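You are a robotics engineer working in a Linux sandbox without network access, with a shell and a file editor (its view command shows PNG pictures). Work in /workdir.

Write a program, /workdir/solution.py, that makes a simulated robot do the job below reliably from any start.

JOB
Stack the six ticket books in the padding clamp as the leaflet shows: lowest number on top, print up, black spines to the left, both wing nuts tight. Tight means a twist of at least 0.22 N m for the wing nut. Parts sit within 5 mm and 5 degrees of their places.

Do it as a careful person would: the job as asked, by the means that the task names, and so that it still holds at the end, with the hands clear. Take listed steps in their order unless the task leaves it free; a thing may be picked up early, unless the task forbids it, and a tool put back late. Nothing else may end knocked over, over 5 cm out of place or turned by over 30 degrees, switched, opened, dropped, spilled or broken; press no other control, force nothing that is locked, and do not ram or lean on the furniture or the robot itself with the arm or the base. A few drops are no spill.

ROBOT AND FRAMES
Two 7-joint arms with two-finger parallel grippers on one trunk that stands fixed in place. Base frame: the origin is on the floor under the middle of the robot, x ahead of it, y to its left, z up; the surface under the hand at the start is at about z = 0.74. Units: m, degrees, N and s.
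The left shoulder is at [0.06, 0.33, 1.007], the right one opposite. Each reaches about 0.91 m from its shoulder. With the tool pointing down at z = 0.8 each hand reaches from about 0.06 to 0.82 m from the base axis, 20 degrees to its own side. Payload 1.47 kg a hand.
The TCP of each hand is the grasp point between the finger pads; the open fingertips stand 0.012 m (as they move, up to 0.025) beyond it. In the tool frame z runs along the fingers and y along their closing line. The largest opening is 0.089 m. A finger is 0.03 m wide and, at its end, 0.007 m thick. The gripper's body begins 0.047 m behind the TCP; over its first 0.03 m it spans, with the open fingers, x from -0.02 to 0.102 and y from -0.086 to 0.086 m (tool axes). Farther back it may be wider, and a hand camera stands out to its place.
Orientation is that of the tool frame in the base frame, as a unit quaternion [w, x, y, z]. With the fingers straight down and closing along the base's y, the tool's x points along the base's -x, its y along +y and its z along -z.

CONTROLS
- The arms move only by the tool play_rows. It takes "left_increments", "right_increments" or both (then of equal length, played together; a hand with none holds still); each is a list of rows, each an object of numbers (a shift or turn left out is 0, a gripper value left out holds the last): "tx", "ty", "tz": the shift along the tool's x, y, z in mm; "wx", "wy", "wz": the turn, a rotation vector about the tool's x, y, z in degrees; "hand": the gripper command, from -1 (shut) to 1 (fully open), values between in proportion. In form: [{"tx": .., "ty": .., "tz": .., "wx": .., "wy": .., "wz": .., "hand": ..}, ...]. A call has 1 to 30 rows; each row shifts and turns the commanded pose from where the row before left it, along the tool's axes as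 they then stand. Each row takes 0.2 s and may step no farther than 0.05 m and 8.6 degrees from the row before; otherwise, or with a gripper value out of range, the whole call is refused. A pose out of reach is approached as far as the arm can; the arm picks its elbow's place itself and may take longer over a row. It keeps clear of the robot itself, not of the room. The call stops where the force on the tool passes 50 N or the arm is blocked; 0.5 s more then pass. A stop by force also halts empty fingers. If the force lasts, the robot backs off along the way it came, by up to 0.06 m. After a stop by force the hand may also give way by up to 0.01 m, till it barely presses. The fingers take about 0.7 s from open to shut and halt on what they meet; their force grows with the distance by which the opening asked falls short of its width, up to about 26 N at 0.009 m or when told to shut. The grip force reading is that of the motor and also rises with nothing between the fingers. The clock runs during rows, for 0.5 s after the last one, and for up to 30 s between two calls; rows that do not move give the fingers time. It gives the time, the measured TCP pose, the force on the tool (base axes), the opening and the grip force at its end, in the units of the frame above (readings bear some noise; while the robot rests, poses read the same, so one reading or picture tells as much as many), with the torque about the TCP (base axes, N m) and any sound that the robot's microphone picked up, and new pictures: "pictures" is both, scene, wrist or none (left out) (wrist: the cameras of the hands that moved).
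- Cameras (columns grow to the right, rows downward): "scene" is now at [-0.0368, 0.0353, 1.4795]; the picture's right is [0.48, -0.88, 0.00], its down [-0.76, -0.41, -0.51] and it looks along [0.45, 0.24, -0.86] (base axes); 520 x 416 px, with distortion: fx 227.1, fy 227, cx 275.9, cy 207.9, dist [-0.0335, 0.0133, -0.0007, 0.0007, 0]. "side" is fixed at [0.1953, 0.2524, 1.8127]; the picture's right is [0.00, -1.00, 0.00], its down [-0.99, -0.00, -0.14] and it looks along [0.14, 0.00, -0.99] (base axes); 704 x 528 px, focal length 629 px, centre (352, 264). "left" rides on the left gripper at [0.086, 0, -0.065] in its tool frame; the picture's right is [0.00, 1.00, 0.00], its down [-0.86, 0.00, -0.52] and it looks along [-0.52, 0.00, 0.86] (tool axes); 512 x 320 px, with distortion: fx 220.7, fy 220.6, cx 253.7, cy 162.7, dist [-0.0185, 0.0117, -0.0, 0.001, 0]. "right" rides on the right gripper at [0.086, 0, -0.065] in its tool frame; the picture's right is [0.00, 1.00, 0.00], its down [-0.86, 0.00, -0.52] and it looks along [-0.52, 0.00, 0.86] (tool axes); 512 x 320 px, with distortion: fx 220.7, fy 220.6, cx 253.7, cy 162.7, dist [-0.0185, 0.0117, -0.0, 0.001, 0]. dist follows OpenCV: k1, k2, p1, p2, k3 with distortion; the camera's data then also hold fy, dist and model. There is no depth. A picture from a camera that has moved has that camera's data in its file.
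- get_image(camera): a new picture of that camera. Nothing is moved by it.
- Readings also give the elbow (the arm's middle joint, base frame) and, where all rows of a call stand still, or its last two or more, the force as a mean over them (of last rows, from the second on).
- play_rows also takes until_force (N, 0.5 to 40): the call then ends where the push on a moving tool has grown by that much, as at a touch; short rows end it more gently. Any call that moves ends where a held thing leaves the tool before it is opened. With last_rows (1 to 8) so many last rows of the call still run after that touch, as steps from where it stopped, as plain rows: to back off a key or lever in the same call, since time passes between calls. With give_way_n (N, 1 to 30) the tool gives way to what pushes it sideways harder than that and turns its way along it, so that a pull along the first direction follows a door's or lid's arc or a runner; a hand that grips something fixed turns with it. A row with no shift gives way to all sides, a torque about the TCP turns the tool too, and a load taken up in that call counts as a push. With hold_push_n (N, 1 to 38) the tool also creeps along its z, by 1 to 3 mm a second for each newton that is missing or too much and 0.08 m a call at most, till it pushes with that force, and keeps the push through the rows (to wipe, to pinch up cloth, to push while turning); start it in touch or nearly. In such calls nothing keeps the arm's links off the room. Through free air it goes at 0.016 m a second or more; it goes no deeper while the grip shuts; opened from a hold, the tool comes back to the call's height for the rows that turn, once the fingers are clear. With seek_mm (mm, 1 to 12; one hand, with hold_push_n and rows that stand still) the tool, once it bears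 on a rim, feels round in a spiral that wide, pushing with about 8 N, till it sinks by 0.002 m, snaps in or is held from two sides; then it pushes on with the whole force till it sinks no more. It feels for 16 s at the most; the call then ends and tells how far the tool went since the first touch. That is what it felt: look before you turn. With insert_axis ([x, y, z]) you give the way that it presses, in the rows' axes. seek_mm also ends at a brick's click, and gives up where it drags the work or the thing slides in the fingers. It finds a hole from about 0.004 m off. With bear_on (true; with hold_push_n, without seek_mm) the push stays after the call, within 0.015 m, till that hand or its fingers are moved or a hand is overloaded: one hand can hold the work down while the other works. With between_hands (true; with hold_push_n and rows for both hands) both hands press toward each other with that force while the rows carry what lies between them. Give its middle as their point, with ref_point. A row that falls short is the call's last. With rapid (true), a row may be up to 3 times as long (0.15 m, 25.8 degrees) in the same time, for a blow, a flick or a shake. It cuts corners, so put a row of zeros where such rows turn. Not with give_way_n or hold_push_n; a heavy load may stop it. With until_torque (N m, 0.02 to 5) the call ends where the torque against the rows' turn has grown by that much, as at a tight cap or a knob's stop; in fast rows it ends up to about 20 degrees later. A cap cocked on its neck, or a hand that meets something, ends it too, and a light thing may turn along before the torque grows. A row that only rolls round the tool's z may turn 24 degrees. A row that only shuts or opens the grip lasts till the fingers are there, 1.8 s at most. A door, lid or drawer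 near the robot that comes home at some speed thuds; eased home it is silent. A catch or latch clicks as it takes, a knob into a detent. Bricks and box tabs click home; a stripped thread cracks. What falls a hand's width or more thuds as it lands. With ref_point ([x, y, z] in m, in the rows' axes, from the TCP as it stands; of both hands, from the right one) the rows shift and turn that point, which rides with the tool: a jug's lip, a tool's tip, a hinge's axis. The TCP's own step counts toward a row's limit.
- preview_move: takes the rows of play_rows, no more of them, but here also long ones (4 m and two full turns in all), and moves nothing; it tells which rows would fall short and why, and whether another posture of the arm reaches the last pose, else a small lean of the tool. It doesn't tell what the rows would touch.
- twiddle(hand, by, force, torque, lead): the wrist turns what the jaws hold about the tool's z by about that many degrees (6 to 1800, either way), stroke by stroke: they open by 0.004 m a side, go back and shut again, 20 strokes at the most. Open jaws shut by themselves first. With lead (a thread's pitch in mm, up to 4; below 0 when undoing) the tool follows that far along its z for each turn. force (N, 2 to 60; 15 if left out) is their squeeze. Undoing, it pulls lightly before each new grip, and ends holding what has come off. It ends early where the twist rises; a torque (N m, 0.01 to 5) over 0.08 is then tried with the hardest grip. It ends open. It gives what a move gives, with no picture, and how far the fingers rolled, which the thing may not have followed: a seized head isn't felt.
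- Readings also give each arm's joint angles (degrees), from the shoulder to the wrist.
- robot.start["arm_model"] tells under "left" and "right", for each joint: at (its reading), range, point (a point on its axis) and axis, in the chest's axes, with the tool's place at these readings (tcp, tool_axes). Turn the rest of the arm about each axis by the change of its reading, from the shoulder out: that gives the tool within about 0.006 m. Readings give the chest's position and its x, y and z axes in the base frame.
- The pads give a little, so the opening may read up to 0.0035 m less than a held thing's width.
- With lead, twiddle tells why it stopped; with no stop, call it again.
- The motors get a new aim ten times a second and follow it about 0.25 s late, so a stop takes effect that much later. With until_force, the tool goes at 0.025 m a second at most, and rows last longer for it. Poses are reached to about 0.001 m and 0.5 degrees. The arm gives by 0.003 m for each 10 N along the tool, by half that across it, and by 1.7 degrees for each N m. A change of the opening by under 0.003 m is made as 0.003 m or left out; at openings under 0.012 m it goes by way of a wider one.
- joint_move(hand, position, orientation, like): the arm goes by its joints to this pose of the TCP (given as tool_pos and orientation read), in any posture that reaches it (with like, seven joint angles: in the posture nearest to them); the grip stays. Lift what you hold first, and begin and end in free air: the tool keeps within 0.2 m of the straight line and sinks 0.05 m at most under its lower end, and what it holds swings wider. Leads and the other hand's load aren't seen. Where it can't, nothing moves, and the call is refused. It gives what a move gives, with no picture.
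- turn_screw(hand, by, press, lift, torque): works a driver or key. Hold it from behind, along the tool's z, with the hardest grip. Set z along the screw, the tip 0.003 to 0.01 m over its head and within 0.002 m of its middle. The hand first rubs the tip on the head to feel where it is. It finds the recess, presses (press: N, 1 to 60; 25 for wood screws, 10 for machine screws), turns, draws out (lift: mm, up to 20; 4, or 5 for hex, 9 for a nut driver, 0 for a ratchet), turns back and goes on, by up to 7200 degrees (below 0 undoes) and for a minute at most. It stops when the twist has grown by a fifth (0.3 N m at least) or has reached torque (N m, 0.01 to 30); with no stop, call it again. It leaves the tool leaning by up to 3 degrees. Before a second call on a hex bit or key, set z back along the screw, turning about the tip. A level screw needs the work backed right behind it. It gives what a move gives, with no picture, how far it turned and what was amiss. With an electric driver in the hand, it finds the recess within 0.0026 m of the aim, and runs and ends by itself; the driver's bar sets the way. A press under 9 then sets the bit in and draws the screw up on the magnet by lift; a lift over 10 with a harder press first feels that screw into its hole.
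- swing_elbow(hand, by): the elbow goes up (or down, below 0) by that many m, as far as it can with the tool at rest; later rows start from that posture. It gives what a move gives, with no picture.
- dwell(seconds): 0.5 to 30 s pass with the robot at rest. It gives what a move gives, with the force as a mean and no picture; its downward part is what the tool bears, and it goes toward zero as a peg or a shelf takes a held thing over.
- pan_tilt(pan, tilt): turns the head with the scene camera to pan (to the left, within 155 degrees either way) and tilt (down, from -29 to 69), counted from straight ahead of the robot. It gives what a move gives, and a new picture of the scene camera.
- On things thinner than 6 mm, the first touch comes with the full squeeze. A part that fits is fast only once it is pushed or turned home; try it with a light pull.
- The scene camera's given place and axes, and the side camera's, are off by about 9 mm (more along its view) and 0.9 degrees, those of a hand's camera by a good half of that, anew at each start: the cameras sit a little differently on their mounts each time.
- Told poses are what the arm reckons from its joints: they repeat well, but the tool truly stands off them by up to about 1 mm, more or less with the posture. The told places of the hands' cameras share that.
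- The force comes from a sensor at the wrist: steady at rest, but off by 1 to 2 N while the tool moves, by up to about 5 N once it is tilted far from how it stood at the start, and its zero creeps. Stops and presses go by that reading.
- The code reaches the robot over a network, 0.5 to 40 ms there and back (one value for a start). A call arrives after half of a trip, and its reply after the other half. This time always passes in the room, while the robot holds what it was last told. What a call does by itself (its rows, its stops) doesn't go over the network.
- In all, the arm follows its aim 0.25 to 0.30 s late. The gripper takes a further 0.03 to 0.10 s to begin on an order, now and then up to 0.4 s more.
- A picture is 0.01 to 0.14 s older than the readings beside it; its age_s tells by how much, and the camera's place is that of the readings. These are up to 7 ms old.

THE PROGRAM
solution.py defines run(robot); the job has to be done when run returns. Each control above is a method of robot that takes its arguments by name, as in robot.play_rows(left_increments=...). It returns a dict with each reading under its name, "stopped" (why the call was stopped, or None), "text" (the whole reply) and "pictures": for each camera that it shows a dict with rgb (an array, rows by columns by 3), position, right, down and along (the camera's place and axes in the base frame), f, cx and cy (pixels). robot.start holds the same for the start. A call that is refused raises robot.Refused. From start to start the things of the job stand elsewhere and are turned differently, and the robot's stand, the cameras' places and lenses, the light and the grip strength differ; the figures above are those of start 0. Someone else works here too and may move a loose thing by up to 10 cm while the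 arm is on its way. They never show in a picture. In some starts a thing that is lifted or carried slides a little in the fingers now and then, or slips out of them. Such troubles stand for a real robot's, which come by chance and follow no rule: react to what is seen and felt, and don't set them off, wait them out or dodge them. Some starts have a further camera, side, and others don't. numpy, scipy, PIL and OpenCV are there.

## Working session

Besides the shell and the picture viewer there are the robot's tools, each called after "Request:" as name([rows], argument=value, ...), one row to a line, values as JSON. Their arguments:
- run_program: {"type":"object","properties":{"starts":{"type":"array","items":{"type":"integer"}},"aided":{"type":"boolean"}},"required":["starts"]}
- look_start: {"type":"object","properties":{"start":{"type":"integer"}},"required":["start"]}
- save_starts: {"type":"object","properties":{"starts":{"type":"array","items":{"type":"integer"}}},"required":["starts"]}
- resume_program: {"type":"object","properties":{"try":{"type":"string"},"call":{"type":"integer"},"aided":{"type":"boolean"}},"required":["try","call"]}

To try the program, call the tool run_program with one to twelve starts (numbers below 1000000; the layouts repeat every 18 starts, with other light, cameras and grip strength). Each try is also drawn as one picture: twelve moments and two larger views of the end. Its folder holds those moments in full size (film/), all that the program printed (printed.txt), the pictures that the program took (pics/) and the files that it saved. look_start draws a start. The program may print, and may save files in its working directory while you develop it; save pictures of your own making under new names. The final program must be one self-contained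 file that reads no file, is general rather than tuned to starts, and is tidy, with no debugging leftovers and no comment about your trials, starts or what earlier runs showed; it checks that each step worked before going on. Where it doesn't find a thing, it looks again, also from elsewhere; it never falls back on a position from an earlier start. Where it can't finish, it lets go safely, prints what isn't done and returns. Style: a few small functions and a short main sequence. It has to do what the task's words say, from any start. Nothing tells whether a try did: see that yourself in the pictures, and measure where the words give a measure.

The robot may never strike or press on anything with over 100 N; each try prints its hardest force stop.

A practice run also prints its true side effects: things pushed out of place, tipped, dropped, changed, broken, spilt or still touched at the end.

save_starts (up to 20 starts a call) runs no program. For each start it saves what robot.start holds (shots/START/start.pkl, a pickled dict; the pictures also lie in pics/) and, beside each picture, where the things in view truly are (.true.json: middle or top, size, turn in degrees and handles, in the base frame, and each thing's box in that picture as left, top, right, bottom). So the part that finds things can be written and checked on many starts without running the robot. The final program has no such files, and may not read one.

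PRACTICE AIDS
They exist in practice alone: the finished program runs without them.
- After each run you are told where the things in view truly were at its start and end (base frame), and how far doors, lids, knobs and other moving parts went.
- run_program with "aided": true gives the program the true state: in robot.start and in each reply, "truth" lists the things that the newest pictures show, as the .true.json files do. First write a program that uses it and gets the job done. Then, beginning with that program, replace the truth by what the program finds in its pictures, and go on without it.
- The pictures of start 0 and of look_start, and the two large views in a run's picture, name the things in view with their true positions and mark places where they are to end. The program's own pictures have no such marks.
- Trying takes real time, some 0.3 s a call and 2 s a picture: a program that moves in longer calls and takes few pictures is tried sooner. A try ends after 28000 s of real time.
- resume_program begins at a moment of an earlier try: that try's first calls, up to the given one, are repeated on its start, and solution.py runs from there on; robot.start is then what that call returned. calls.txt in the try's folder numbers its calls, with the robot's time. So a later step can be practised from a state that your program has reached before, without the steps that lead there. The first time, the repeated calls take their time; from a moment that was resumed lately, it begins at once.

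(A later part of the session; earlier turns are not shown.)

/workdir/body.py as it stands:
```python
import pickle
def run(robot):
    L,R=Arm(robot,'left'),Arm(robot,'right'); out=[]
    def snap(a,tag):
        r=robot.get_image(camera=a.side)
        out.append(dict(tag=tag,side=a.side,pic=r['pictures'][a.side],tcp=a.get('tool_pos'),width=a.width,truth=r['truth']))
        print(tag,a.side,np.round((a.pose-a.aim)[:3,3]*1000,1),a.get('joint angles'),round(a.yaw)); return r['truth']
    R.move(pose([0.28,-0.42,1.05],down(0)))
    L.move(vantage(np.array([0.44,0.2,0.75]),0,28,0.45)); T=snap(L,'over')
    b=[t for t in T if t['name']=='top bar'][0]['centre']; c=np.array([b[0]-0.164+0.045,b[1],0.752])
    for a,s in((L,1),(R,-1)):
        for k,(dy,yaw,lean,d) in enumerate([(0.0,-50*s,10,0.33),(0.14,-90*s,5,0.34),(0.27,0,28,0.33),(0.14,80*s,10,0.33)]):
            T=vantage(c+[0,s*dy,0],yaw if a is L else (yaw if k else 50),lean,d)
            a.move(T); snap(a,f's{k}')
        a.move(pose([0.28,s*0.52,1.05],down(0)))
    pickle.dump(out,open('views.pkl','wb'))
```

Request:
run_program(starts=[0,1,2,3,4,5,6,7,8,9,10,11], aided=true)

```text
start 0: the program ran to its end; ended at 44 s after 21 calls; force stops 0; side effects: none; picture: runs/007_start0/film.png
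truly, at the start (base frame, m): corner guide middle [0.523, 0.047, 0.819], turned -90.0 degrees; corner guide middle [0.523, -0.023, 0.819], turned -90.0 degrees; orange ticket book middle [0.279, 0.569, 0.76], turned -89.0 degrees; blue ticket book middle [0.372, 0.0, 0.76], turned -90.0 degrees; green ticket book middle [0.451, 0.48, 0.76], turned -90.0 degrees; pink ticket book middle [0.372, 0.48, 0.76], turned -90.0 degrees; yellow ticket book middle [0.292, -0.021, 0.76], turned 98.0 degrees; white ticket book middle [0.53, 0.48, 0.76], turned -90.0 degrees; pressing board middle [0.451, 0.0, 0.758], turned -90.0 degrees; pressing board middle [0.47, 0.24, 0.758], turned -90.0 degrees; top bar middle [0.531, 0.24, 0.758], turned -90.0 degrees; steel collar middle [0.512, 0.603, 0.756], turned 109.0 degrees; steel collar middle [0.25, 0.092, 0.751], turned -55.0 degrees; wing nut middle [0.414, 0.615, 0.763], turned -146.0 degrees; wing nut middle [0.473, -0.13, 0.763], turned -13.0 degrees; padding clamp base middle [0.367, 0.24, 0.839], turned -90.0 degrees
truly, at the end (base frame, m): corner guide middle [0.523, 0.047, 0.819], turned -90.0 degrees; corner guide middle [0.523, -0.023, 0.819], turned -90.0 degrees; orange ticket book middle [0.279, 0.569, 0.76], turned -89.0 degrees; blue ticket book middle [0.372, 0.0, 0.76], turned -90.0 degrees; green ticket book middle [0.451, 0.48, 0.76], turned -90.0 degrees; pink ticket book middle [0.372, 0.48, 0.76], turned -90.0 degrees; yellow ticket book middle [0.292, -0.021, 0.76], turned 98.0 degrees; white ticket book middle [0.53, 0.48, 0.76], turned -90.0 degrees; pressing board middle [0.451, 0.0, 0.758], turned -90.0 degrees; pressing board middle [0.47, 0.24, 0.758], turned -90.0 degrees; top bar middle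 [0.531, 0.24, 0.758], turned -90.0 degrees; steel collar middle [0.512, 0.603, 0.756], turned 109.0 degrees; steel collar middle [0.25, 0.092, 0.751], turned -55.0 degrees; wing nut middle [0.414, 0.615, 0.763], turned -146.0 degrees; wing nut middle [0.473, -0.13, 0.763], turned -13.0 degrees; padding clamp base middle [0.367, 0.24, 0.839], turned -90.0 degrees
over left [-0.   0.  -0.1] [5.5, -50.4, 16.9, 142.6, 4.3, 59.8, 18.4] 0
s0 left [ 0.2 -0.2 -0. ] [18.6, -25.6, -5.4, 139.5, 4.2, 57.9, -38.4] -50
s1 left [-0.1 -0.2  0. ] [20.2, -25.9, -21.5, 134.8, -4.4, 69.5, -87.8] -90
s2 left [-0.3  0.   0.1] [-15.1, -47.8, -24.2, 159.2, -2.9, 42.3, -33.5] 0
s3 left [ 0.  -0.1 -0.1] [-32.2, -27.1, 23.9, 137.6, 1.6, 63.9, 68.8] 80
s0 right [0.7 0.3 0.2] [30.7, 46.8, 52.0, 61.5, -39.6, 77.3, 25.4] 50
s1 right [ 0.3 -0.5 -0.3] [1.1, 36.4, 70.0, 87.3, -33.0, 75.5, -16.9] 90
s2 right [ 0.4  0.  -0.4] [-75.1, 30.0, 137.1, 139.2, -53.1, 61.6, 89.8] 0
s3 right [ 0.  -0.  -0.2] [-86.3, -29.2, 125.8, 85.7, 14.9, 82.4, 119.0] -80

start 1: the program ran to its end; ended at 43 s after 21 calls; force stops 0; side effects: none; picture: runs/007_start1/film.png
truly, at the start (base frame, m): corner guide middle [0.573, -0.052, 0.819], turned -90.0 degrees; corner guide middle [0.573, -0.122, 0.819], turned -90.0 degrees; orange ticket book middle [0.344, 0.38, 0.76], turned -90.0 degrees; blue ticket book middle [0.423, -0.087, 0.76], turned -86.0 degrees; green ticket book middle [0.501, 0.38, 0.76], turned -90.0 degrees; pink ticket book middle [0.422, 0.38, 0.76], turned -90.0 degrees; yellow ticket book middle [0.344, -0.1, 0.76], turned -90.0 degrees; white ticket book middle [0.58, 0.38, 0.76], turned -90.0 degrees; pressing board middle [0.501, -0.1, 0.758], turned -90.0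 degrees; pressing board middle [0.52, 0.14, 0.758], turned -90.0 degrees; top bar middle [0.581, 0.14, 0.758], turned -90.0 degrees; steel collar middle [0.507, 0.479, 0.756], turned -148.0 degrees; steel collar middle [0.556, -0.182, 0.756], turned -179.0 degrees; wing nut middle [0.372, 0.5, 0.763], turned 35.0 degrees; wing nut middle [0.455, -0.225, 0.763], turned -164.0 degrees; padding clamp base middle [0.417, 0.14, 0.839], turned -90.0 degrees
truly, at the end (base frame, m): corner guide middle [0.573, -0.052, 0.819], turned -90.0 degrees; corner guide middle [0.573, -0.122, 0.819], turned -90.0 degrees; orange ticket book middle [0.344, 0.38, 0.76], turned -90.0 degrees; blue ticket book middle [0.423, -0.087, 0.76], turned -86.0 degrees; green ticket book middle [0.501, 0.38, 0.76], turned -90.0 degrees; pink ticket book middle [0.422, 0.38, 0.76], turned -90.0 degrees; yellow ticket book middle [0.344, -0.1, 0.76], turned -90.0 degrees; white ticket book middle [0.58, 0.38, 0.76], turned -90.0 degrees; pressing board middle [0.501, -0.1, 0.758], turned -90.0 degrees; pressing board middle [0.52, 0.14, 0.758], turned -90.0 degrees; top bar middle [0.581, 0.14, 0.758], turned -90.0 degrees; steel collar middle [0.507, 0.479, 0.756], turned -148.0 degrees; steel collar middle [0.556, -0.182, 0.756], turned -179.0 degrees; wing nut middle [0.372, 0.5, 0.763], turned 35.0 degrees; wing nut middle [0.455, -0.225, 0.763], turned -164.0 degrees
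over left [ 0.3 -0.2 -0.1] [2.3, -51.1, 18.7, 142.6, 7.4, 59.8, 15.5] 0
s0 left [-0.1 -0.1 -0. ] [12.0, -9.8, 11.5, 125.6, 8.0, 55.3, -30.7] -50
s1 left [ 0.   0.1 -0.2] [10.2, -13.0, -0.3, 125.6, 5.5, 66.6, -82.1] -90
s2 left [-0.4 -0.1  0.3] [-14.3, -45.4, -2.0, 161.2, 9.7, 37.4, -22.4] 0
s3 left [-0.   0.1  0.3] [-40.7, -20.0, 45.7, 127.3, 4.6, 65.7, 81.4] 80
s0 right [-0.3  0.  -0.5] [39.9, 24.2, 12.3, 84.2, -5.8, 62.3, 2.8] 50
s1 right [-0.  -0.4 -0.4] [26.3, 11.3, 16.3, 99.0, 0.5, 66.9, -48.0] 90
s2 right [-0.2  0.  -0.4] [18.1, -32.4, 17.7, 151.6, -10.3, 36.5, 41.9] 0
s3 right [ 0.3 -0.1  0.1] [11.4, 13.7, 34.0, 97.4, -16.0, 77.6, 129.4] -80

start 2: the program ran to its end; ended at 44 s after 21 calls; force stops 0; side effects: none; picture: runs/007_start2/film.png
truly, at the start (base frame, m): corner guide middle [0.523, -0.052, 0.819], turned -90.0 degrees; corner guide middle [0.523, -0.122, 0.819], turned -90.0 degrees; orange ticket book middle [0.267, 0.474, 0.76], turned 82.0 degrees; blue ticket book middle [0.372, -0.1, 0.76], turned -90.0 degrees; green ticket book middle [0.451, 0.38, 0.76], turned -90.0 degrees; pink ticket book middle [0.372, 0.38, 0.76], turned -90.0 degrees; yellow ticket book middle [0.294, -0.1, 0.76], turned -90.0 degrees; white ticket book middle [0.544, 0.443, 0.76], turned 95.0 degrees; pressing board middle [0.451, -0.1, 0.758], turned -90.0 degrees; pressing board middle [0.47, 0.14, 0.758], turned -90.0 degrees; top bar middle [0.531, 0.14, 0.758], turned -90.0 degrees; steel collar middle [0.267, 0.235, 0.756], turned 24.0 degrees; steel collar middle [0.575, -0.18, 0.751], turned -57.0 degrees; wing nut middle [0.352, 0.498, 0.763], turned 0.0 degrees; wing nut middle [0.323, -0.241, 0.763], turned 44.0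 degrees; padding clamp base middle [0.367, 0.14, 0.839], turned -90.0 degrees
truly, at the end (base frame, m): corner guide middle [0.523, -0.052, 0.819], turned -90.0 degrees; corner guide middle [0.523, -0.122, 0.819], turned -90.0 degrees; orange ticket book middle [0.267, 0.474, 0.76], turned 82.0 degrees; blue ticket book middle [0.372, -0.1, 0.76], turned -90.0 degrees; green ticket book middle [0.451, 0.38, 0.76], turned -90.0 degrees; pink ticket book middle [0.372, 0.38, 0.76], turned -90.0 degrees; yellow ticket book middle [0.294, -0.1, 0.76], turned -90.0 degrees; white ticket book middle [0.544, 0.443, 0.76], turned 95.0 degrees; pressing board middle [0.451, -0.1, 0.758], turned -90.0 degrees; pressing board middle [0.47, 0.14, 0.758], turned -90.0 degrees; top bar middle [0.531, 0.14, 0.758], turned -90.0 degrees; steel collar middle [0.267, 0.235, 0.756], turned 24.0 degrees; steel collar middle [0.575, -0.18, 0.751], turned -57.0 degrees; wing nut middle [0.352, 0.498, 0.763], turned 0.0 degrees; wing nut middle [0.323, -0.241, 0.763], turned 44.0 degrees
over left [-0.2 -0.3 -0.2] [14.4, -48.9, 11.0, 142.9, -2.9, 59.5, 24.6] 0
s0 left [0.2 0.1 0. ] [29.8, -18.5, -2.3, 134.0, 3.6, 55.3, -24.4] -50
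s1 left [-0.1  0.2  0. ] [30.3, -23.8, -16.5, 134.1, -1.9, 67.5, -74.0] -90
s2 left [-0.1 -0.1 -0.1] [-7.1, -61.0, -13.5, 167.3, -5.8, 45.9, -13.6] 0
s3 left [-0.3  0.2 -0.1] [-25.2, -27.7, 31.7, 135.7, 4.8, 67.4, 81.8] 80
s0 right [-0.4  0.4  0.2] [25.4, 20.0, 33.2, 93.1, -13.7, 60.6, 11.8] 50
s1 right [-0.1 -0.2  0.3] [9.4, 4.8, 36.7, 107.7, 1.1, 65.0, -44.6] 90
s2 right [-0.2 -0.1  0.1] [4.5, -49.3, 36.6, 156.5, 16.2, 43.3, 26.4] 0
s3 right [-0.1 -0.1 -0.3] [-60.3, -26.9, 93.1, 106.3, 18.0, 76.8, 107.5] -80

start 3: the program ran to its end; ended at 44 s after 21 calls; force stops 0; side effects: none; picture: runs/007_start3/film.png
truly, at the start (base frame, m): corner guide middle [0.573, -0.002, 0.819], turned -90.0 degrees; corner guide middle [0.573, -0.072, 0.819], turned -90.0 degrees; orange ticket book middle [0.344, 0.43, 0.76], turned -90.0 degrees; blue ticket book middle [0.422, -0.05, 0.76], turned -90.0 degrees; green ticket book middle [0.501, 0.43, 0.76], turned -90.0 degrees; pink ticket book middle [0.422, 0.43, 0.76], turned -90.0 degrees; yellow ticket book middle [0.344, -0.05, 0.76], turned -90.0 degrees; white ticket book middle [0.58, 0.43, 0.76], turned -90.0 degrees; pressing board middle [0.501, -0.05, 0.758], turned -90.0 degrees; pressing board middle [0.52, 0.19, 0.758], turned -90.0 degrees; top bar middle [0.581, 0.19, 0.758], turned -90.0 degrees; steel collar middle [0.306, 0.585, 0.752], turned -139.0 degrees; steel collar middle [0.507, -0.206, 0.751], turned 38.0 degrees; wing nut middle [0.462, 0.6, 0.749], turned 178.0 degrees; wing nut middle [0.464, -0.156, 0.763], turned -85.0 degrees; padding clamp base middle [0.417, 0.19, 0.839], turned -90.0 degrees
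truly, at the end (base frame, m): corner guide middle [0.573, -0.002, 0.819], turned -90.0 degrees; corner guide middle [0.573, -0.072, 0.819], turned -90.0 degrees; orange ticket book middle [0.344, 0.43, 0.76], turned -90.0 degrees; blue ticket book middle [0.422, -0.05, 0.76], turned -90.0 degrees; green ticket book middle [0.501, 0.43, 0.76], turned -90.0 degrees; pink ticket book middle [0.422, 0.43, 0.76], turned -90.0 degrees; yellow ticket book middle [0.344, -0.05, 0.76], turned -90.0 degrees; white ticket book middle [0.58, 0.43, 0.76], turned -90.0 degrees; pressing board middle [0.501, -0.05, 0.758], turned -90.0 degrees; pressing board middle [0.52, 0.19, 0.758], turned -90.0 degrees; top bar middle [0.581, 0.19, 0.758], turned -90.0 degrees; steel collar middle [0.306, 0.585, 0.752], turned -139.0 degrees; steel collar middle [0.507, -0.206, 0.751], turned 38.0 degrees; wing nut middle [0.462, 0.6, 0.749], turned 178.0 degrees; wing nut middle [0.464, -0.156, 0.763], turned -85.0 degrees
over left [0.1 0.  0. ] [13.7, -49.0, 11.4, 142.8, -2.5, 59.4, 24.0] 0
s0 left [-0.  -0.3  0. ] [26.2, -13.2, -7.7, 128.8, 4.0, 55.8, -33.3] -50
s1 left [-0.1  0.2 -0. ] [24.7, -15.0, -20.0, 126.4, 0.2, 67.4, -84.8] -90
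s2 left [ 0.   0.2 -0.1] [-7.1, -42.1, -18.6, 158.3, -2.3, 36.0, -22.4] 0
s3 left [-0.1 -0.5 -0.4] [-23.7, -15.8, 24.5, 128.5, -3.7, 64.4, 81.7] 80
s0 right [ 0.7 -0.4  0.4] [43.7, 33.5, 12.7, 69.9, -8.1, 67.5, 6.4] 50
s1 right [ 0.3 -0.2 -0. ] [28.6, 18.8, 19.6, 89.5, -3.2, 69.1, -42.0] 90
s2 right [-0.1  0.1 -0.5] [24.9, -24.3, 17.1, 145.0, -18.0, 38.5, 53.9] 0
s3 right [-0.  -0.1  0.2] [25.7, 19.9, 24.4, 88.0, -16.4, 80.6, 133.0] -80

start 4: the program ran to its end; ended at 43 s after 21 calls; force stops 0; side effects: none; picture: runs/007_start4/film.png
truly, at the start (base frame, m): corner guide middle [0.623, -0.102, 0.819], turned -90.0 degrees; corner guide middle [0.623, -0.172, 0.819], turned -90.0 degrees; orange ticket book middle [0.394, 0.33, 0.76], turned -90.0 degrees; blue ticket book middle [0.472, -0.15, 0.76], turned -90.0 degrees; green ticket book middle [0.551, 0.33, 0.76], turned -90.0 degrees; pink ticket book middle [0.472, 0.33, 0.76], turned -90.0 degrees; yellow ticket book middle [0.394, -0.15, 0.76], turned -90.0 degrees; white ticket book middle [0.671, 0.419, 0.759], turned 2.0 degrees; pressing board middle [0.551, -0.15, 0.758], turned -90.0 degrees; pressing board middle [0.57, 0.09, 0.758], turned -90.0 degrees; top bar middle [0.631, 0.09, 0.758], turned -90.0 degrees; steel collar middle [0.536, 0.486, 0.751], turned 69.0 degrees; steel collar middle [0.588, -0.306, 0.751], turned -107.0 degrees; wing nut middle [0.466, 0.498, 0.749], turned 160.0 degrees; wing nut middle [0.452, -0.268, 0.763], turned 0.0 degrees; padding clamp base middle [0.467, 0.09, 0.839], turned -90.0 degrees
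truly, at the end (base frame, m): corner guide middle [0.623, -0.102, 0.819], turned -90.0 degrees; corner guide middle [0.623, -0.172, 0.819], turned -90.0 degrees; orange ticket book middle [0.394, 0.33, 0.76], turned -90.0 degrees; blue ticket book middle [0.472, -0.15, 0.76], turned -90.0 degrees; green ticket book middle [0.551, 0.33, 0.76], turned -90.0 degrees; pink ticket book middle [0.472, 0.33, 0.76], turned -90.0 degrees; yellow ticket book middle [0.394, -0.15, 0.76], turned -90.0 degrees; white ticket book middle [0.671, 0.419, 0.759], turned 2.0 degrees; pressing board middle [0.551, -0.15, 0.758], turned -90.0 degrees; pressing board middle [0.57, 0.09, 0.758], turned -90.0 degrees; top bar middle [0.631, 0.09, 0.758], turned -90.0 degrees; steel collar middle [0.536, 0.486, 0.751], turned 69.0 degrees; steel collar middle [0.588, -0.306, 0.751], turned -107.0 degrees; wing nut middle [0.466, 0.498, 0.749], turned 160.0 degrees; wing nut middle [0.452, -0.268, 0.763], turned 0.0 degrees; letter tray middle [0.08, 0.842, 0.892], turned 0.0 degrees
over left [ 0.2 -0.  -0. ] [-3.4, -52.7, 22.3, 142.3, 12.2, 60.8, 11.4] 0
s0 left [-0.1 -0.3 -0. ] [0.8, 3.3, 27.1, 111.8, 2.7, 56.0, -23.7] -50
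s1 left [-0.  -0.1 -0.1] [-5.8, -1.5, 20.4, 113.4, 5.9, 67.0, -77.6] -90
s2 left [-0.   0.  -0.1] [-20.7, -35.6, 15.8, 154.9, 21.5, 33.3, -20.7] 0
s3 left [-0.1 -0.2  0.1] [-62.3, -7.5, 74.7, 115.1, -3.1, 67.2, 93.6] 80
s0 right [-0.2 -0.1 -0.2] [37.3, 23.6, 7.0, 84.6, -2.2, 62.2, -5.9] 50
s1 right [-0.3  0.  -0.4] [24.4, 12.8, 10.4, 96.7, 1.9, 67.7, -56.0] 90
s2 right [-0.  -0.2 -0. ] [14.7, -27.3, 9.5, 149.3, -12.1, 32.6, 33.0] 0
s3 right [-0.2  0.2 -0.2] [12.9, 14.5, 24.4, 95.4, -15.4, 76.6, 121.1] -80

start 5: the program ran to its end; ended at 44 s after 21 calls; force stops 0; side effects: none; picture: runs/007_start5/film.png
truly, at the start (base frame, m): corner guide middle [0.573, 0.047, 0.819], turned -90.0 degrees; corner guide middle [0.573, -0.023, 0.819], turned -90.0 degrees; orange ticket book middle [0.344, 0.48, 0.76], turned -90.0 degrees; blue ticket book middle [0.422, 0.0, 0.76], turned -90.0 degrees; green ticket book middle [0.501, 0.48, 0.76], turned -90.0 degrees; pink ticket book middle [0.422, 0.48, 0.76], turned -90.0 degrees; yellow ticket book middle [0.344, 0.0, 0.76], turned -90.0 degrees; white ticket book middle [0.58, 0.48, 0.76], turned -90.0 degrees; pressing board middle [0.501, 0.0, 0.758], turned -90.0 degrees; pressing board middle [0.52, 0.24, 0.758], turned -90.0 degrees; top bar middle [0.581, 0.24, 0.758], turned -90.0 degrees; steel collar middle [0.457, 0.586, 0.756], turned -25.0 degrees; steel collar middle [0.562, -0.145, 0.756], turned 159.0 degrees; wing nut middle [0.402, 0.598, 0.763], turned 0.0 degrees; wing nut middle [0.419, -0.093, 0.763], turned -178.0 degrees; padding clamp base middle [0.417, 0.24, 0.839], turned -90.0 degrees
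truly, at the end (base frame, m): corner guide middle [0.573, 0.047, 0.819], turned -90.0 degrees; corner guide middle [0.573, -0.023, 0.819], turned -90.0 degrees; orange ticket book middle [0.344, 0.48, 0.76], turned -90.0 degrees; blue ticket book middle [0.422, 0.0, 0.76], turned -90.0 degrees; green ticket book middle [0.501, 0.48, 0.76], turned -90.0 degrees; pink ticket book middle [0.422, 0.48, 0.76], turned -90.0 degrees; yellow ticket book middle [0.344, 0.0, 0.76], turned -90.0 degrees; white ticket book middle [0.58, 0.48, 0.76], turned -90.0 degrees; pressing board middle [0.501, 0.0, 0.758], turned -90.0 degrees; pressing board middle [0.52, 0.24, 0.758], turned -90.0 degrees; top bar middle [0.581, 0.24, 0.758], turned -90.0 degrees; steel collar middle [0.457, 0.586, 0.756], turned -25.0 degrees; steel collar middle [0.562, -0.145, 0.756], turned 159.0 degrees; wing nut middle [0.402, 0.598, 0.763], turned 0.0 degrees; wing nut middle [0.419, -0.093, 0.763], turned -178.0 degrees; padding clamp base middle [0.417, 0.24, 0.839], turned -90.0 degrees
over left [-0.  -0.1 -0. ] [31.2, -47.6, -0.3, 142.3, -16.1, 61.6, 35.9] 0
s0 left [ 0.4  0.1 -0.2] [49.9, -19.1, -35.4, 130.8, -6.4, 56.9, -32.0] -50
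s1 left [-0.4 -0.2  0. ] [52.9, -23.1, -49.9, 125.9, -13.4, 69.6, -80.1] -90
s2 left [-0.  0.  0.] [9.1, -44.1, -41.6, 152.9, -22.4, 38.6, -15.0] 0
s3 left [ 0.2 -0.   0.1] [-0.4, -14.4, -3.4, 128.6, -11.9, 63.8, 81.4] 80
s0 right [ 0.2 -0.4 -0.7] [38.1, 51.2, 39.7, 46.9, -32.8, 80.1, 16.4] 50
s1 right [ 0.1  0.  -0.5] [10.8, 36.7, 55.5, 77.0, -27.8, 76.9, -25.3] 90
s2 right [ 0.4 -0.5 -0.3] [-5.5, -25.6, 50.5, 138.7, 0.0, 37.6, 45.5] 0
s3 right [ 0.1  0.1 -0.4] [15.2, 36.3, 51.2, 73.9, -33.4, 90.7, 144.4] -80

start 6: the program ran to its end; ended at 43 s after 21 calls; force stops 0; side effects: none; picture: runs/007_start6/film.png
truly, at the start (base frame, m): corner guide middle [0.523, -0.002, 0.819], turned -90.0 degrees; corner guide middle [0.523, -0.072, 0.819], turned -90.0 degrees; orange ticket book middle [0.291, 0.406, 0.76], turned -94.0 degrees; blue ticket book middle [0.372, -0.05, 0.76], turned -90.0 degrees; green ticket book middle [0.451, 0.43, 0.76], turned -90.0 degrees; pink ticket book middle [0.372, 0.43, 0.76], turned -90.0 degrees; yellow ticket book middle [0.294, -0.05, 0.76], turned -90.0 degrees; white ticket book middle [0.571, 0.51, 0.759], turned 177.0 degrees; pressing board middle [0.451, -0.05, 0.758], turned -90.0 degrees; pressing board middle [0.47, 0.19, 0.758], turned -90.0 degrees; top bar middle [0.531, 0.19, 0.758], turned -90.0 degrees; steel collar middle [0.52, 0.387, 0.756], turned 120.0 degrees; steel collar middle [0.546, -0.142, 0.756], turned -18.0 degrees; wing nut middle [0.322, 0.568, 0.763], turned -34.0 degrees; wing nut middle [0.352, -0.168, 0.763], turned 0.0 degrees; padding leaflet middle [0.706, 0.171, 0.873], turned -85.0 degrees
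truly, at the end (base frame, m): corner guide middle [0.523, -0.002, 0.819], turned -90.0 degrees; corner guide middle [0.523, -0.072, 0.819], turned -90.0 degrees; orange ticket book middle [0.291, 0.406, 0.76], turned -94.0 degrees; blue ticket book middle [0.372, -0.05, 0.76], turned -90.0 degrees; green ticket book middle [0.451, 0.43, 0.76], turned -90.0 degrees; pink ticket book middle [0.372, 0.43, 0.76], turned -90.0 degrees; yellow ticket book middle [0.294, -0.05, 0.76], turned -90.0 degrees; white ticket book middle [0.571, 0.51, 0.759], turned 177.0 degrees; pressing board middle [0.451, -0.05, 0.758], turned -90.0 degrees; pressing board middle [0.47, 0.19, 0.758], turned -90.0 degrees; top bar middle [0.531, 0.19, 0.758], turned -90.0 degrees; steel collar middle [0.52, 0.387, 0.756], turned 120.0 degrees; steel collar middle [0.546, -0.142, 0.756], turned -18.0 degrees; wing nut middle [0.322, 0.568, 0.763], turned -34.0 degrees; wing nut middle [0.352, -0.168, 0.763], turned 0.0 degrees; padding clamp base middle [0.367, 0.19, 0.839], turned -90.0 degrees
over left [-0.  -0.   0.4] [45.9, -48.2, -9.6, 141.3, -26.5, 65.5, 44.7] 0
s0 left [-0.2 -0.2 -0.1] [68.1, -31.0, -41.5, 136.6, -19.3, 59.4, -12.1] -50
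s1 left [ 0.   0.2 -0.3] [69.2, -43.7, -51.6, 133.4, -29.0, 76.6, -57.1] -90
s2 left [-0.3 -0.2  0.2] [15.6, -68.9, -42.3, 161.1, -40.5, 55.5, 3.5] 0
s3 left [ 0.1 -0.1 -0.2] [14.7, -24.7, -9.6, 136.8, -15.2, 67.7, 91.8] 80
s0 right [ 0.1  0.1 -0.3] [45.8, 26.4, 13.5, 81.0, -8.1, 63.4, 10.4] 50
s1 right [ 0.1 -0.3 -0.1] [31.6, 11.2, 18.7, 99.5, -0.2, 65.8, -39.9] 90
s2 right [-0.1 -0.1  0.5] [23.0, -34.0, 24.9, 150.1, -9.4, 42.1, 52.4] 0
s3 right [-0.1 -0.1  0.1] [14.0, 15.1, 40.1, 96.7, -17.0, 79.5, 138.3] -80

start 7: the program ran to its end; ended at 44 s after 21 calls; force stops 0; side effects: none; picture: runs/007_start7/film.png
truly, at the start (base frame, m): corner guide middle [0.523, 0.047, 0.819], turned -90.0 degrees; corner guide middle [0.523, -0.023, 0.819], turned -90.0 degrees; orange ticket book middle [0.282, 0.541, 0.76], turned -83.0 degrees; blue ticket book middle [0.372, 0.0, 0.76], turned -90.0 degrees; green ticket book middle [0.451, 0.48, 0.76], turned -90.0 degrees; pink ticket book middle [0.372, 0.48, 0.76], turned -90.0 degrees; yellow ticket book middle [0.294, 0.0, 0.76], turned -90.0 degrees; white ticket book middle [0.53, 0.48, 0.76], turned -90.0 degrees; pressing board middle [0.451, 0.0, 0.758], turned -90.0 degrees; pressing board middle [0.47, 0.24, 0.758], turned -90.0 degrees; top bar middle [0.531, 0.24, 0.758], turned -90.0 degrees; steel collar middle [0.472, 0.617, 0.756], turned 22.0 degrees; steel collar middle [0.258, 0.114, 0.756], turned -13.0 degrees; wing nut middle [0.364, 0.64, 0.756], turned 116.0 degrees; wing nut middle [0.352, -0.118, 0.763], turned 0.0 degrees; padding leaflet middle [0.719, 0.211, 0.873], turned -82.0 degrees
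truly, at the end (base frame, m): corner guide middle [0.523, 0.047, 0.819], turned -90.0 degrees; corner guide middle [0.523, -0.023, 0.819], turned -90.0 degrees; orange ticket book middle [0.282, 0.541, 0.76], turned -83.0 degrees; blue ticket book middle [0.372, 0.0, 0.76], turned -90.0 degrees; green ticket book middle [0.451, 0.48, 0.76], turned -90.0 degrees; pink ticket book middle [0.372, 0.48, 0.76], turned -90.0 degrees; yellow ticket book middle [0.294, 0.0, 0.76], turned -90.0 degrees; white ticket book middle [0.53, 0.48, 0.76], turned -90.0 degrees; pressing board middle [0.451, 0.0, 0.758], turned -90.0 degrees; pressing board middle [0.47, 0.24, 0.758], turned -90.0 degrees; top bar middle [0.531, 0.24, 0.758], turned -90.0 degrees; steel collar middle [0.472, 0.617, 0.756], turned 22.0 degrees; steel collar middle [0.258, 0.114, 0.756], turned -13.0 degrees; wing nut middle [0.364, 0.64, 0.756], turned 116.0 degrees; wing nut middle [0.352, -0.118, 0.763], turned 0.0 degrees; padding clamp base middle [0.367, 0.24, 0.839], turned -90.0 degrees
over left [ 0.2 -0.  -0.1] [0.3, -51.8, 20.2, 142.6, 8.8, 60.1, 14.6] 0
s0 left [-0.2  0.  -0.1] [12.7, -25.5, -0.2, 139.4, 6.9, 58.4, -40.6] -50
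s1 left [ 0.1  0.5 -0.3] [14.2, -25.0, -16.7, 134.9, -1.8, 69.1, -90.4] -90
s2 left [ 0.1  0.1 -0.1] [-18.2, -46.2, -21.1, 158.8, 1.7, 42.5, -37.5] 0
s3 left [ 0.1 -0.1 -0. ] [-38.7, -28.6, 29.5, 137.6, 4.9, 64.1, 66.3] 80
s0 right [ 0.7 -0.2 -1.2] [-92.3, -47.5, 125.8, 62.3, 38.3, 76.4, -8.3] 50
s1 right [ 0.6 -0.4 -0.8] [-86.3, -27.8, 125.9, 87.5, 27.1, 73.4, -53.9] 90
s2 right [-0.  -0.2  0.2] [-9.9, -44.2, 58.6, 142.4, 23.5, 44.8, 32.7] 0
s3 right [ 0.2 -0.  -0.3] [-74.9, -47.0, 99.1, 84.1, 36.5, 90.3, 105.9] -80

start 8: the program ran to its end; ended at 45 s after 21 calls; force stops 0; side effects: none; picture: runs/007_start8/film.png
truly, at the start (base frame, m): corner guide middle [0.523, 0.047, 0.819], turned -90.0 degrees; corner guide middle [0.523, -0.023, 0.819], turned -90.0 degrees; orange ticket book middle [0.294, 0.48, 0.76], turned -90.0 degrees; blue ticket book middle [0.372, 0.0, 0.76], turned -90.0 degrees; green ticket book middle [0.451, 0.48, 0.76], turned -90.0 degrees; pink ticket book middle [0.372, 0.48, 0.76], turned -90.0 degrees; yellow ticket book middle [0.294, 0.0, 0.76], turned -90.0 degrees; white ticket book middle [0.53, 0.48, 0.76], turned -90.0 degrees; pressing board middle [0.451, 0.0, 0.758], turned -90.0 degrees; pressing board middle [0.47, 0.24, 0.758], turned -90.0 degrees; top bar middle [0.531, 0.24, 0.758], turned -90.0 degrees; steel collar middle [0.267, 0.601, 0.756], turned -173.0 degrees; steel collar middle [0.522, -0.134, 0.756], turned -93.0 degrees; wing nut middle [0.352, 0.598, 0.763], turned 0.0 degrees; wing nut middle [0.463, -0.129, 0.763], turned 167.0 degrees; padding clamp base middle [0.367, 0.24, 0.839], turned -90.0 degrees
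truly, at the end (base frame, m): corner guide middle [0.523, 0.047, 0.819], turned -90.0 degrees; corner guide middle [0.523, -0.023, 0.819], turned -90.0 degrees; orange ticket book middle [0.294, 0.48, 0.76], turned -90.0 degrees; blue ticket book middle [0.372, 0.0, 0.76], turned -90.0 degrees; green ticket book middle [0.451, 0.48, 0.76], turned -90.0 degrees; pink ticket book middle [0.372, 0.48, 0.76], turned -90.0 degrees; yellow ticket book middle [0.294, 0.0, 0.76], turned -90.0 degrees; white ticket book middle [0.53, 0.48, 0.76], turned -90.0 degrees; pressing board middle [0.451, 0.0, 0.758], turned -90.0 degrees; pressing board middle [0.47, 0.24, 0.758], turned -90.0 degrees; top bar middle [0.531, 0.24, 0.758], turned -90.0 degrees; steel collar middle [0.267, 0.601, 0.756], turned -173.0 degrees; steel collar middle [0.522, -0.134, 0.756], turned -93.0 degrees; wing nut middle [0.352, 0.598, 0.763], turned 0.0 degrees; wing nut middle [0.463, -0.129, 0.763], turned 167.0 degrees; padding clamp base middle [0.367, 0.24, 0.839], turned -90.0 degrees
over left [-0.2 -0.1  0. ] [-7.5, -54.3, 24.7, 142.2, 15.9, 61.7, 8.3] 0
s0 left [-0.  -0.3 -0. ] [3.6, -25.7, 7.8, 139.4, 11.6, 58.7, -44.3] -50
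s1 left [ 0.1  0.1 -0.1] [3.0, -23.9, -6.7, 134.6, 2.2, 69.5, -94.1] -90
s2 left [-0.1  0.  -0. ] [-25.4, -44.7, -14.2, 158.7, 9.8, 43.2, -43.3] 0
s3 left [ 0.  -0.4  0.1] [-47.5, -31.6, 36.7, 137.5, 10.0, 64.7, 61.7] 80
s0 right [-0.5  0.2  0.6] [37.9, 40.9, 35.6, 63.3, -26.3, 72.9, 20.1] 50
s1 right [-0.3 -0.3  0.2] [12.5, 25.9, 50.1, 88.2, -17.9, 70.9, -25.8] 90
s2 right [ 0.1 -0.1  0. ] [6.1, -31.7, 45.1, 143.3, 1.4, 41.5, 49.4] 0
s3 right [ 0.1 -0.3 -0.2] [10.0, 30.4, 57.4, 85.0, -31.0, 87.3, 149.4] -80

start 9: the program ran to its end; ended at 44 s after 21 calls; force stops 0; side effects: none; picture: runs/007_start9/film.png
truly, at the start (base frame, m): corner guide middle [0.573, -0.002, 0.819], turned -90.0 degrees; corner guide middle [0.573, -0.072, 0.819], turned -90.0 degrees; orange ticket book middle [0.344, 0.43, 0.76], turned -90.0 degrees; blue ticket book middle [0.422, -0.05, 0.76], turned -90.0 degrees; green ticket book middle [0.501, 0.43, 0.76], turned -90.0 degrees; pink ticket book middle [0.422, 0.43, 0.76], turned -90.0 degrees; yellow ticket book middle [0.344, -0.05, 0.76], turned -90.0 degrees; white ticket book middle [0.58, 0.43, 0.76], turned -90.0 degrees; pressing board middle [0.501, -0.05, 0.758], turned -90.0 degrees; pressing board middle [0.52, 0.19, 0.758], turned -90.0 degrees; top bar middle [0.581, 0.19, 0.758], turned -90.0 degrees; steel collar middle [0.347, 0.586, 0.752], turned -19.0 degrees; steel collar middle [0.58, -0.166, 0.756], turned 81.0 degrees; wing nut middle [0.433, 0.566, 0.763], turned 146.0 degrees; wing nut middle [0.406, -0.198, 0.763], turned 161.0 degrees; padding clamp base middle [0.417, 0.19, 0.839], turned -90.0 degrees
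truly, at the end (base frame, m): corner guide middle [0.573, -0.002, 0.819], turned -90.0 degrees; corner guide middle [0.573, -0.072, 0.819], turned -90.0 degrees; orange ticket book middle [0.344, 0.43, 0.76], turned -90.0 degrees; blue ticket book middle [0.422, -0.05, 0.76], turned -90.0 degrees; green ticket book middle [0.501, 0.43, 0.76], turned -90.0 degrees; pink ticket book middle [0.422, 0.43, 0.76], turned -90.0 degrees; yellow ticket book middle [0.344, -0.05, 0.76], turned -90.0 degrees; white ticket book middle [0.58, 0.43, 0.76], turned -90.0 degrees; pressing board middle [0.501, -0.05, 0.758], turned -90.0 degrees; pressing board middle [0.52, 0.19, 0.758], turned -90.0 degrees; top bar middle [0.581, 0.19, 0.758], turned -90.0 degrees; steel collar middle [0.347, 0.586, 0.752], turned -19.0 degrees; steel collar middle [0.58, -0.166, 0.756], turned 81.0 degrees; wing nut middle [0.433, 0.566, 0.763], turned 146.0 degrees; wing nut middle [0.406, -0.198, 0.763], turned 161.0 degrees
over left [-0.  -0.   0.1] [0.2, -51.6, 20.1, 142.3, 9.0, 60.5, 14.3] 0
s0 left [ 0.1 -0.3  0.1] [9.9, -13.2, 7.6, 128.8, 8.4, 56.2, -36.9] -50
s1 left [0.2 0.2 0.2] [8.5, -14.2, -5.2, 126.4, 4.2, 67.3, -88.1] -90
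s2 left [0.4 0.3 0.2] [-17.5, -40.0, -8.1, 157.6, 10.5, 37.1, -32.0] 0
s3 left [ 0.  -0.3  0.1] [-39.8, -18.9, 38.8, 128.5, 2.0, 64.5, 76.8] 80
s0 right [-0.7  0.   0.1] [35.0, 35.2, 26.7, 69.9, -17.2, 68.5, 11.1] 50
s1 right [ 0.  -0.2 -0.4] [15.4, 20.8, 35.7, 90.0, -9.1, 69.0, -38.4] 90
s2 right [ 0.  -0.1 -0.1] [8.3, -27.9, 32.9, 145.3, -5.2, 37.2, 44.5] 0
s3 right [-0.   0.1 -0.3] [10.1, 24.3, 45.1, 87.4, -24.7, 82.9, 138.3] -80

start 10: the program ran to its end; ended at 44 s after 21 calls; force stops 0; side effects: none; picture: runs/007_start10/film.png
truly, at the start (base frame, m): corner guide middle [0.623, -0.002, 0.819], turned -90.0 degrees; corner guide middle [0.623, -0.072, 0.819], turned -90.0 degrees; orange ticket book middle [0.394, 0.43, 0.76], turned -90.0 degrees; blue ticket book middle [0.472, -0.05, 0.76], turned -90.0 degrees; green ticket book middle [0.551, 0.43, 0.76], turned -90.0 degrees; pink ticket book middle [0.472, 0.43, 0.76], turned -90.0 degrees; yellow ticket book middle [0.394, -0.05, 0.76], turned -90.0 degrees; white ticket book middle [0.63, 0.43, 0.76], turned -90.0 degrees; pressing board middle [0.585, -0.158, 0.758], turned 155.0 degrees; pressing board middle [0.57, 0.19, 0.758], turned -90.0 degrees; top bar middle [0.631, 0.19, 0.758], turned -90.0 degrees; steel collar middle [0.598, 0.588, 0.751], turned -115.0 degrees; steel collar middle [0.675, -0.068, 0.751], turned 21.0 degrees; wing nut middle [0.473, 0.597, 0.749], turned 163.0 degrees; wing nut middle [0.465, -0.213, 0.753], turned 119.0 degrees; padding clamp base middle [0.467, 0.19, 0.839], turned -90.0 degrees
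truly, at the end (base frame, m): corner guide middle [0.623, -0.002, 0.819], turned -90.0 degrees; corner guide middle [0.623, -0.072, 0.819], turned -90.0 degrees; orange ticket book middle [0.394, 0.43, 0.76], turned -90.0 degrees; blue ticket book middle [0.472, -0.05, 0.76], turned -90.0 degrees; green ticket book middle [0.551, 0.43, 0.76], turned -90.0 degrees; pink ticket book middle [0.472, 0.43, 0.76], turned -90.0 degrees; yellow ticket book middle [0.394, -0.05, 0.76], turned -90.0 degrees; white ticket book middle [0.63, 0.43, 0.76], turned -90.0 degrees; pressing board middle [0.585, -0.158, 0.758], turned 155.0 degrees; pressing board middle [0.57, 0.19, 0.758], turned -90.0 degrees; top bar middle [0.631, 0.19, 0.758], turned -90.0 degrees; steel collar middle [0.598, 0.588, 0.751], turned -115.0 degrees; steel collar middle [0.675, -0.068, 0.751], turned 21.0 degrees; wing nut middle [0.473, 0.597, 0.749], turned 163.0 degrees; wing nut middle [0.465, -0.213, 0.753], turned 119.0 degrees
over left [ 0.3 -0.2 -0.1] [30.5, -47.1, 0.1, 142.0, -15.4, 61.6, 35.0] 0
s0 left [ 0.4  0.2 -0.1] [46.4, -4.7, -29.7, 119.8, 3.6, 55.7, -35.4] -50
s1 left [-0.3 -0.1 -0. ] [41.5, -5.4, -37.5, 116.4, 1.8, 67.8, -86.5] -90
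s2 left [-0.2  0.1 -0. ] [10.2, -33.5, -31.5, 150.7, -13.6, 32.7, -11.0] 0
s3 left [-0.2 -0.3  0.4] [2.1, -5.1, 0.7, 118.9, -10.9, 65.0, 87.5] 80
s0 right [ 0.4 -0.2 -0.6] [34.4, 45.5, 28.9, 53.7, -21.9, 75.1, 8.1] 50
s1 right [ 0.2 -0.2 -0.1] [13.4, 30.8, 39.3, 77.5, -16.3, 74.4, -38.1] 90
s2 right [ 0.5 -0.2 -0.4] [1.3, -19.0, 34.8, 139.1, -10.1, 34.1, 44.1] 0
s3 right [ 0.1  0.  -0.4] [16.1, 31.2, 37.3, 75.7, -26.0, 86.1, 133.8] -80

start 11: the program ran to its end; ended at 45 s after 21 calls; force stops 0; side effects: none; picture: runs/007_start11/film.png
truly, at the start (base frame, m): corner guide middle [0.622, 0.048, 0.819], turned -90.0 degrees; corner guide middle [0.623, -0.022, 0.819], turned -90.0 degrees; orange ticket book middle [0.363, 0.457, 0.76], turned 102.0 degrees; blue ticket book middle [0.472, 0.0, 0.76], turned -90.0 degrees; green ticket book middle [0.551, 0.48, 0.76], turned -90.0 degrees; pink ticket book middle [0.472, 0.48, 0.76], turned -90.0 degrees; yellow ticket book middle [0.394, 0.0, 0.76], turned -90.0 degrees; white ticket book middle [0.637, 0.505, 0.76], turned 103.0 degrees; pressing board middle [0.551, 0.0, 0.758], turned -90.0 degrees; pressing board middle [0.57, 0.24, 0.758], turned -90.0 degrees; top bar middle [0.631, 0.24, 0.758], turned -90.0 degrees; steel collar middle [0.44, 0.642, 0.752], turned -3.0 degrees; steel collar middle [0.377, -0.13, 0.756], turned 166.0 degrees; wing nut middle [0.406, 0.571, 0.763], turned 23.0 degrees; wing nut middle [0.416, -0.168, 0.749], turned 164.0 degrees; padding clamp base middle [0.467, 0.24, 0.839], turned -90.0 degrees
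truly, at the end (base frame, m): corner guide middle [0.622, 0.048, 0.819], turned -90.0 degrees; corner guide middle [0.623, -0.022, 0.819], turned -90.0 degrees; orange ticket book middle [0.363, 0.457, 0.76], turned 102.0 degrees; blue ticket book middle [0.472, 0.0, 0.76], turned -90.0 degrees; green ticket book middle [0.551, 0.48, 0.76], turned -90.0 degrees; pink ticket book middle [0.472, 0.48, 0.76], turned -90.0 degrees; yellow ticket book middle [0.394, 0.0, 0.76], turned -90.0 degrees; white ticket book middle [0.637, 0.505, 0.76], turned 103.0 degrees; pressing board middle [0.551, 0.0, 0.758], turned -90.0 degrees; pressing board middle [0.57, 0.24, 0.758], turned -90.0 degrees; top bar middle [0.631, 0.24, 0.758], turned -90.0 degrees; steel collar middle [0.44, 0.642, 0.752], turned -3.0 degrees; steel collar middle [0.377, -0.13, 0.756], turned 166.0 degrees; wing nut middle [0.406, 0.571, 0.763], turned 23.0 degrees; wing nut middle [0.416, -0.168, 0.749], turned 164.0 degrees; padding clamp base middle [0.467, 0.24, 0.839], turned -90.0 degrees
over left [ 0.1  0.  -0.1] [-2.4, -52.4, 21.6, 142.4, 11.6, 60.6, 11.8] 0
s0 left [ 0.   0.3 -0.2] [2.8, -6.0, 6.5, 121.5, 8.7, 57.2, -44.9] -50
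s1 left [-0.2  0.2  0.2] [-1.3, -4.5, -2.4, 116.5, 5.3, 68.3, -95.6] -90
s2 left [-0.1  0.1  0.5] [-20.0, -24.2, -8.5, 146.5, 17.4, 33.6, -40.9] 0
s3 left [ 0.1 -0.5 -0.3] [-33.3, -5.4, 28.8, 119.0, -8.1, 63.6, 78.8] 80
s0 right [-2.4 -6.2  0.5] [50.2, 62.1, 6.4, 19.7, -6.2, 88.1, 3.3] 50
s1 right [-1.8 -3.3  0.3] [37.5, 33.0, 11.0, 67.5, -2.6, 76.3, -42.3] 90
s2 right [-1.3 -1.3  0. ] [39.9, -9.6, 3.2, 131.9, -28.6, 40.2, 62.3] 0
s3 right [-0.4 -1.  -0.3] [44.7, 35.4, 1.4, 62.8, -8.8, 87.8, 126.9] -80
```

```bash
cd /workdir; sed -i 's/^        print(tag,a.side.*; return/        return/' body.py; cat src/a_core.py body.py > solution.py
```

```text
(no output)
```

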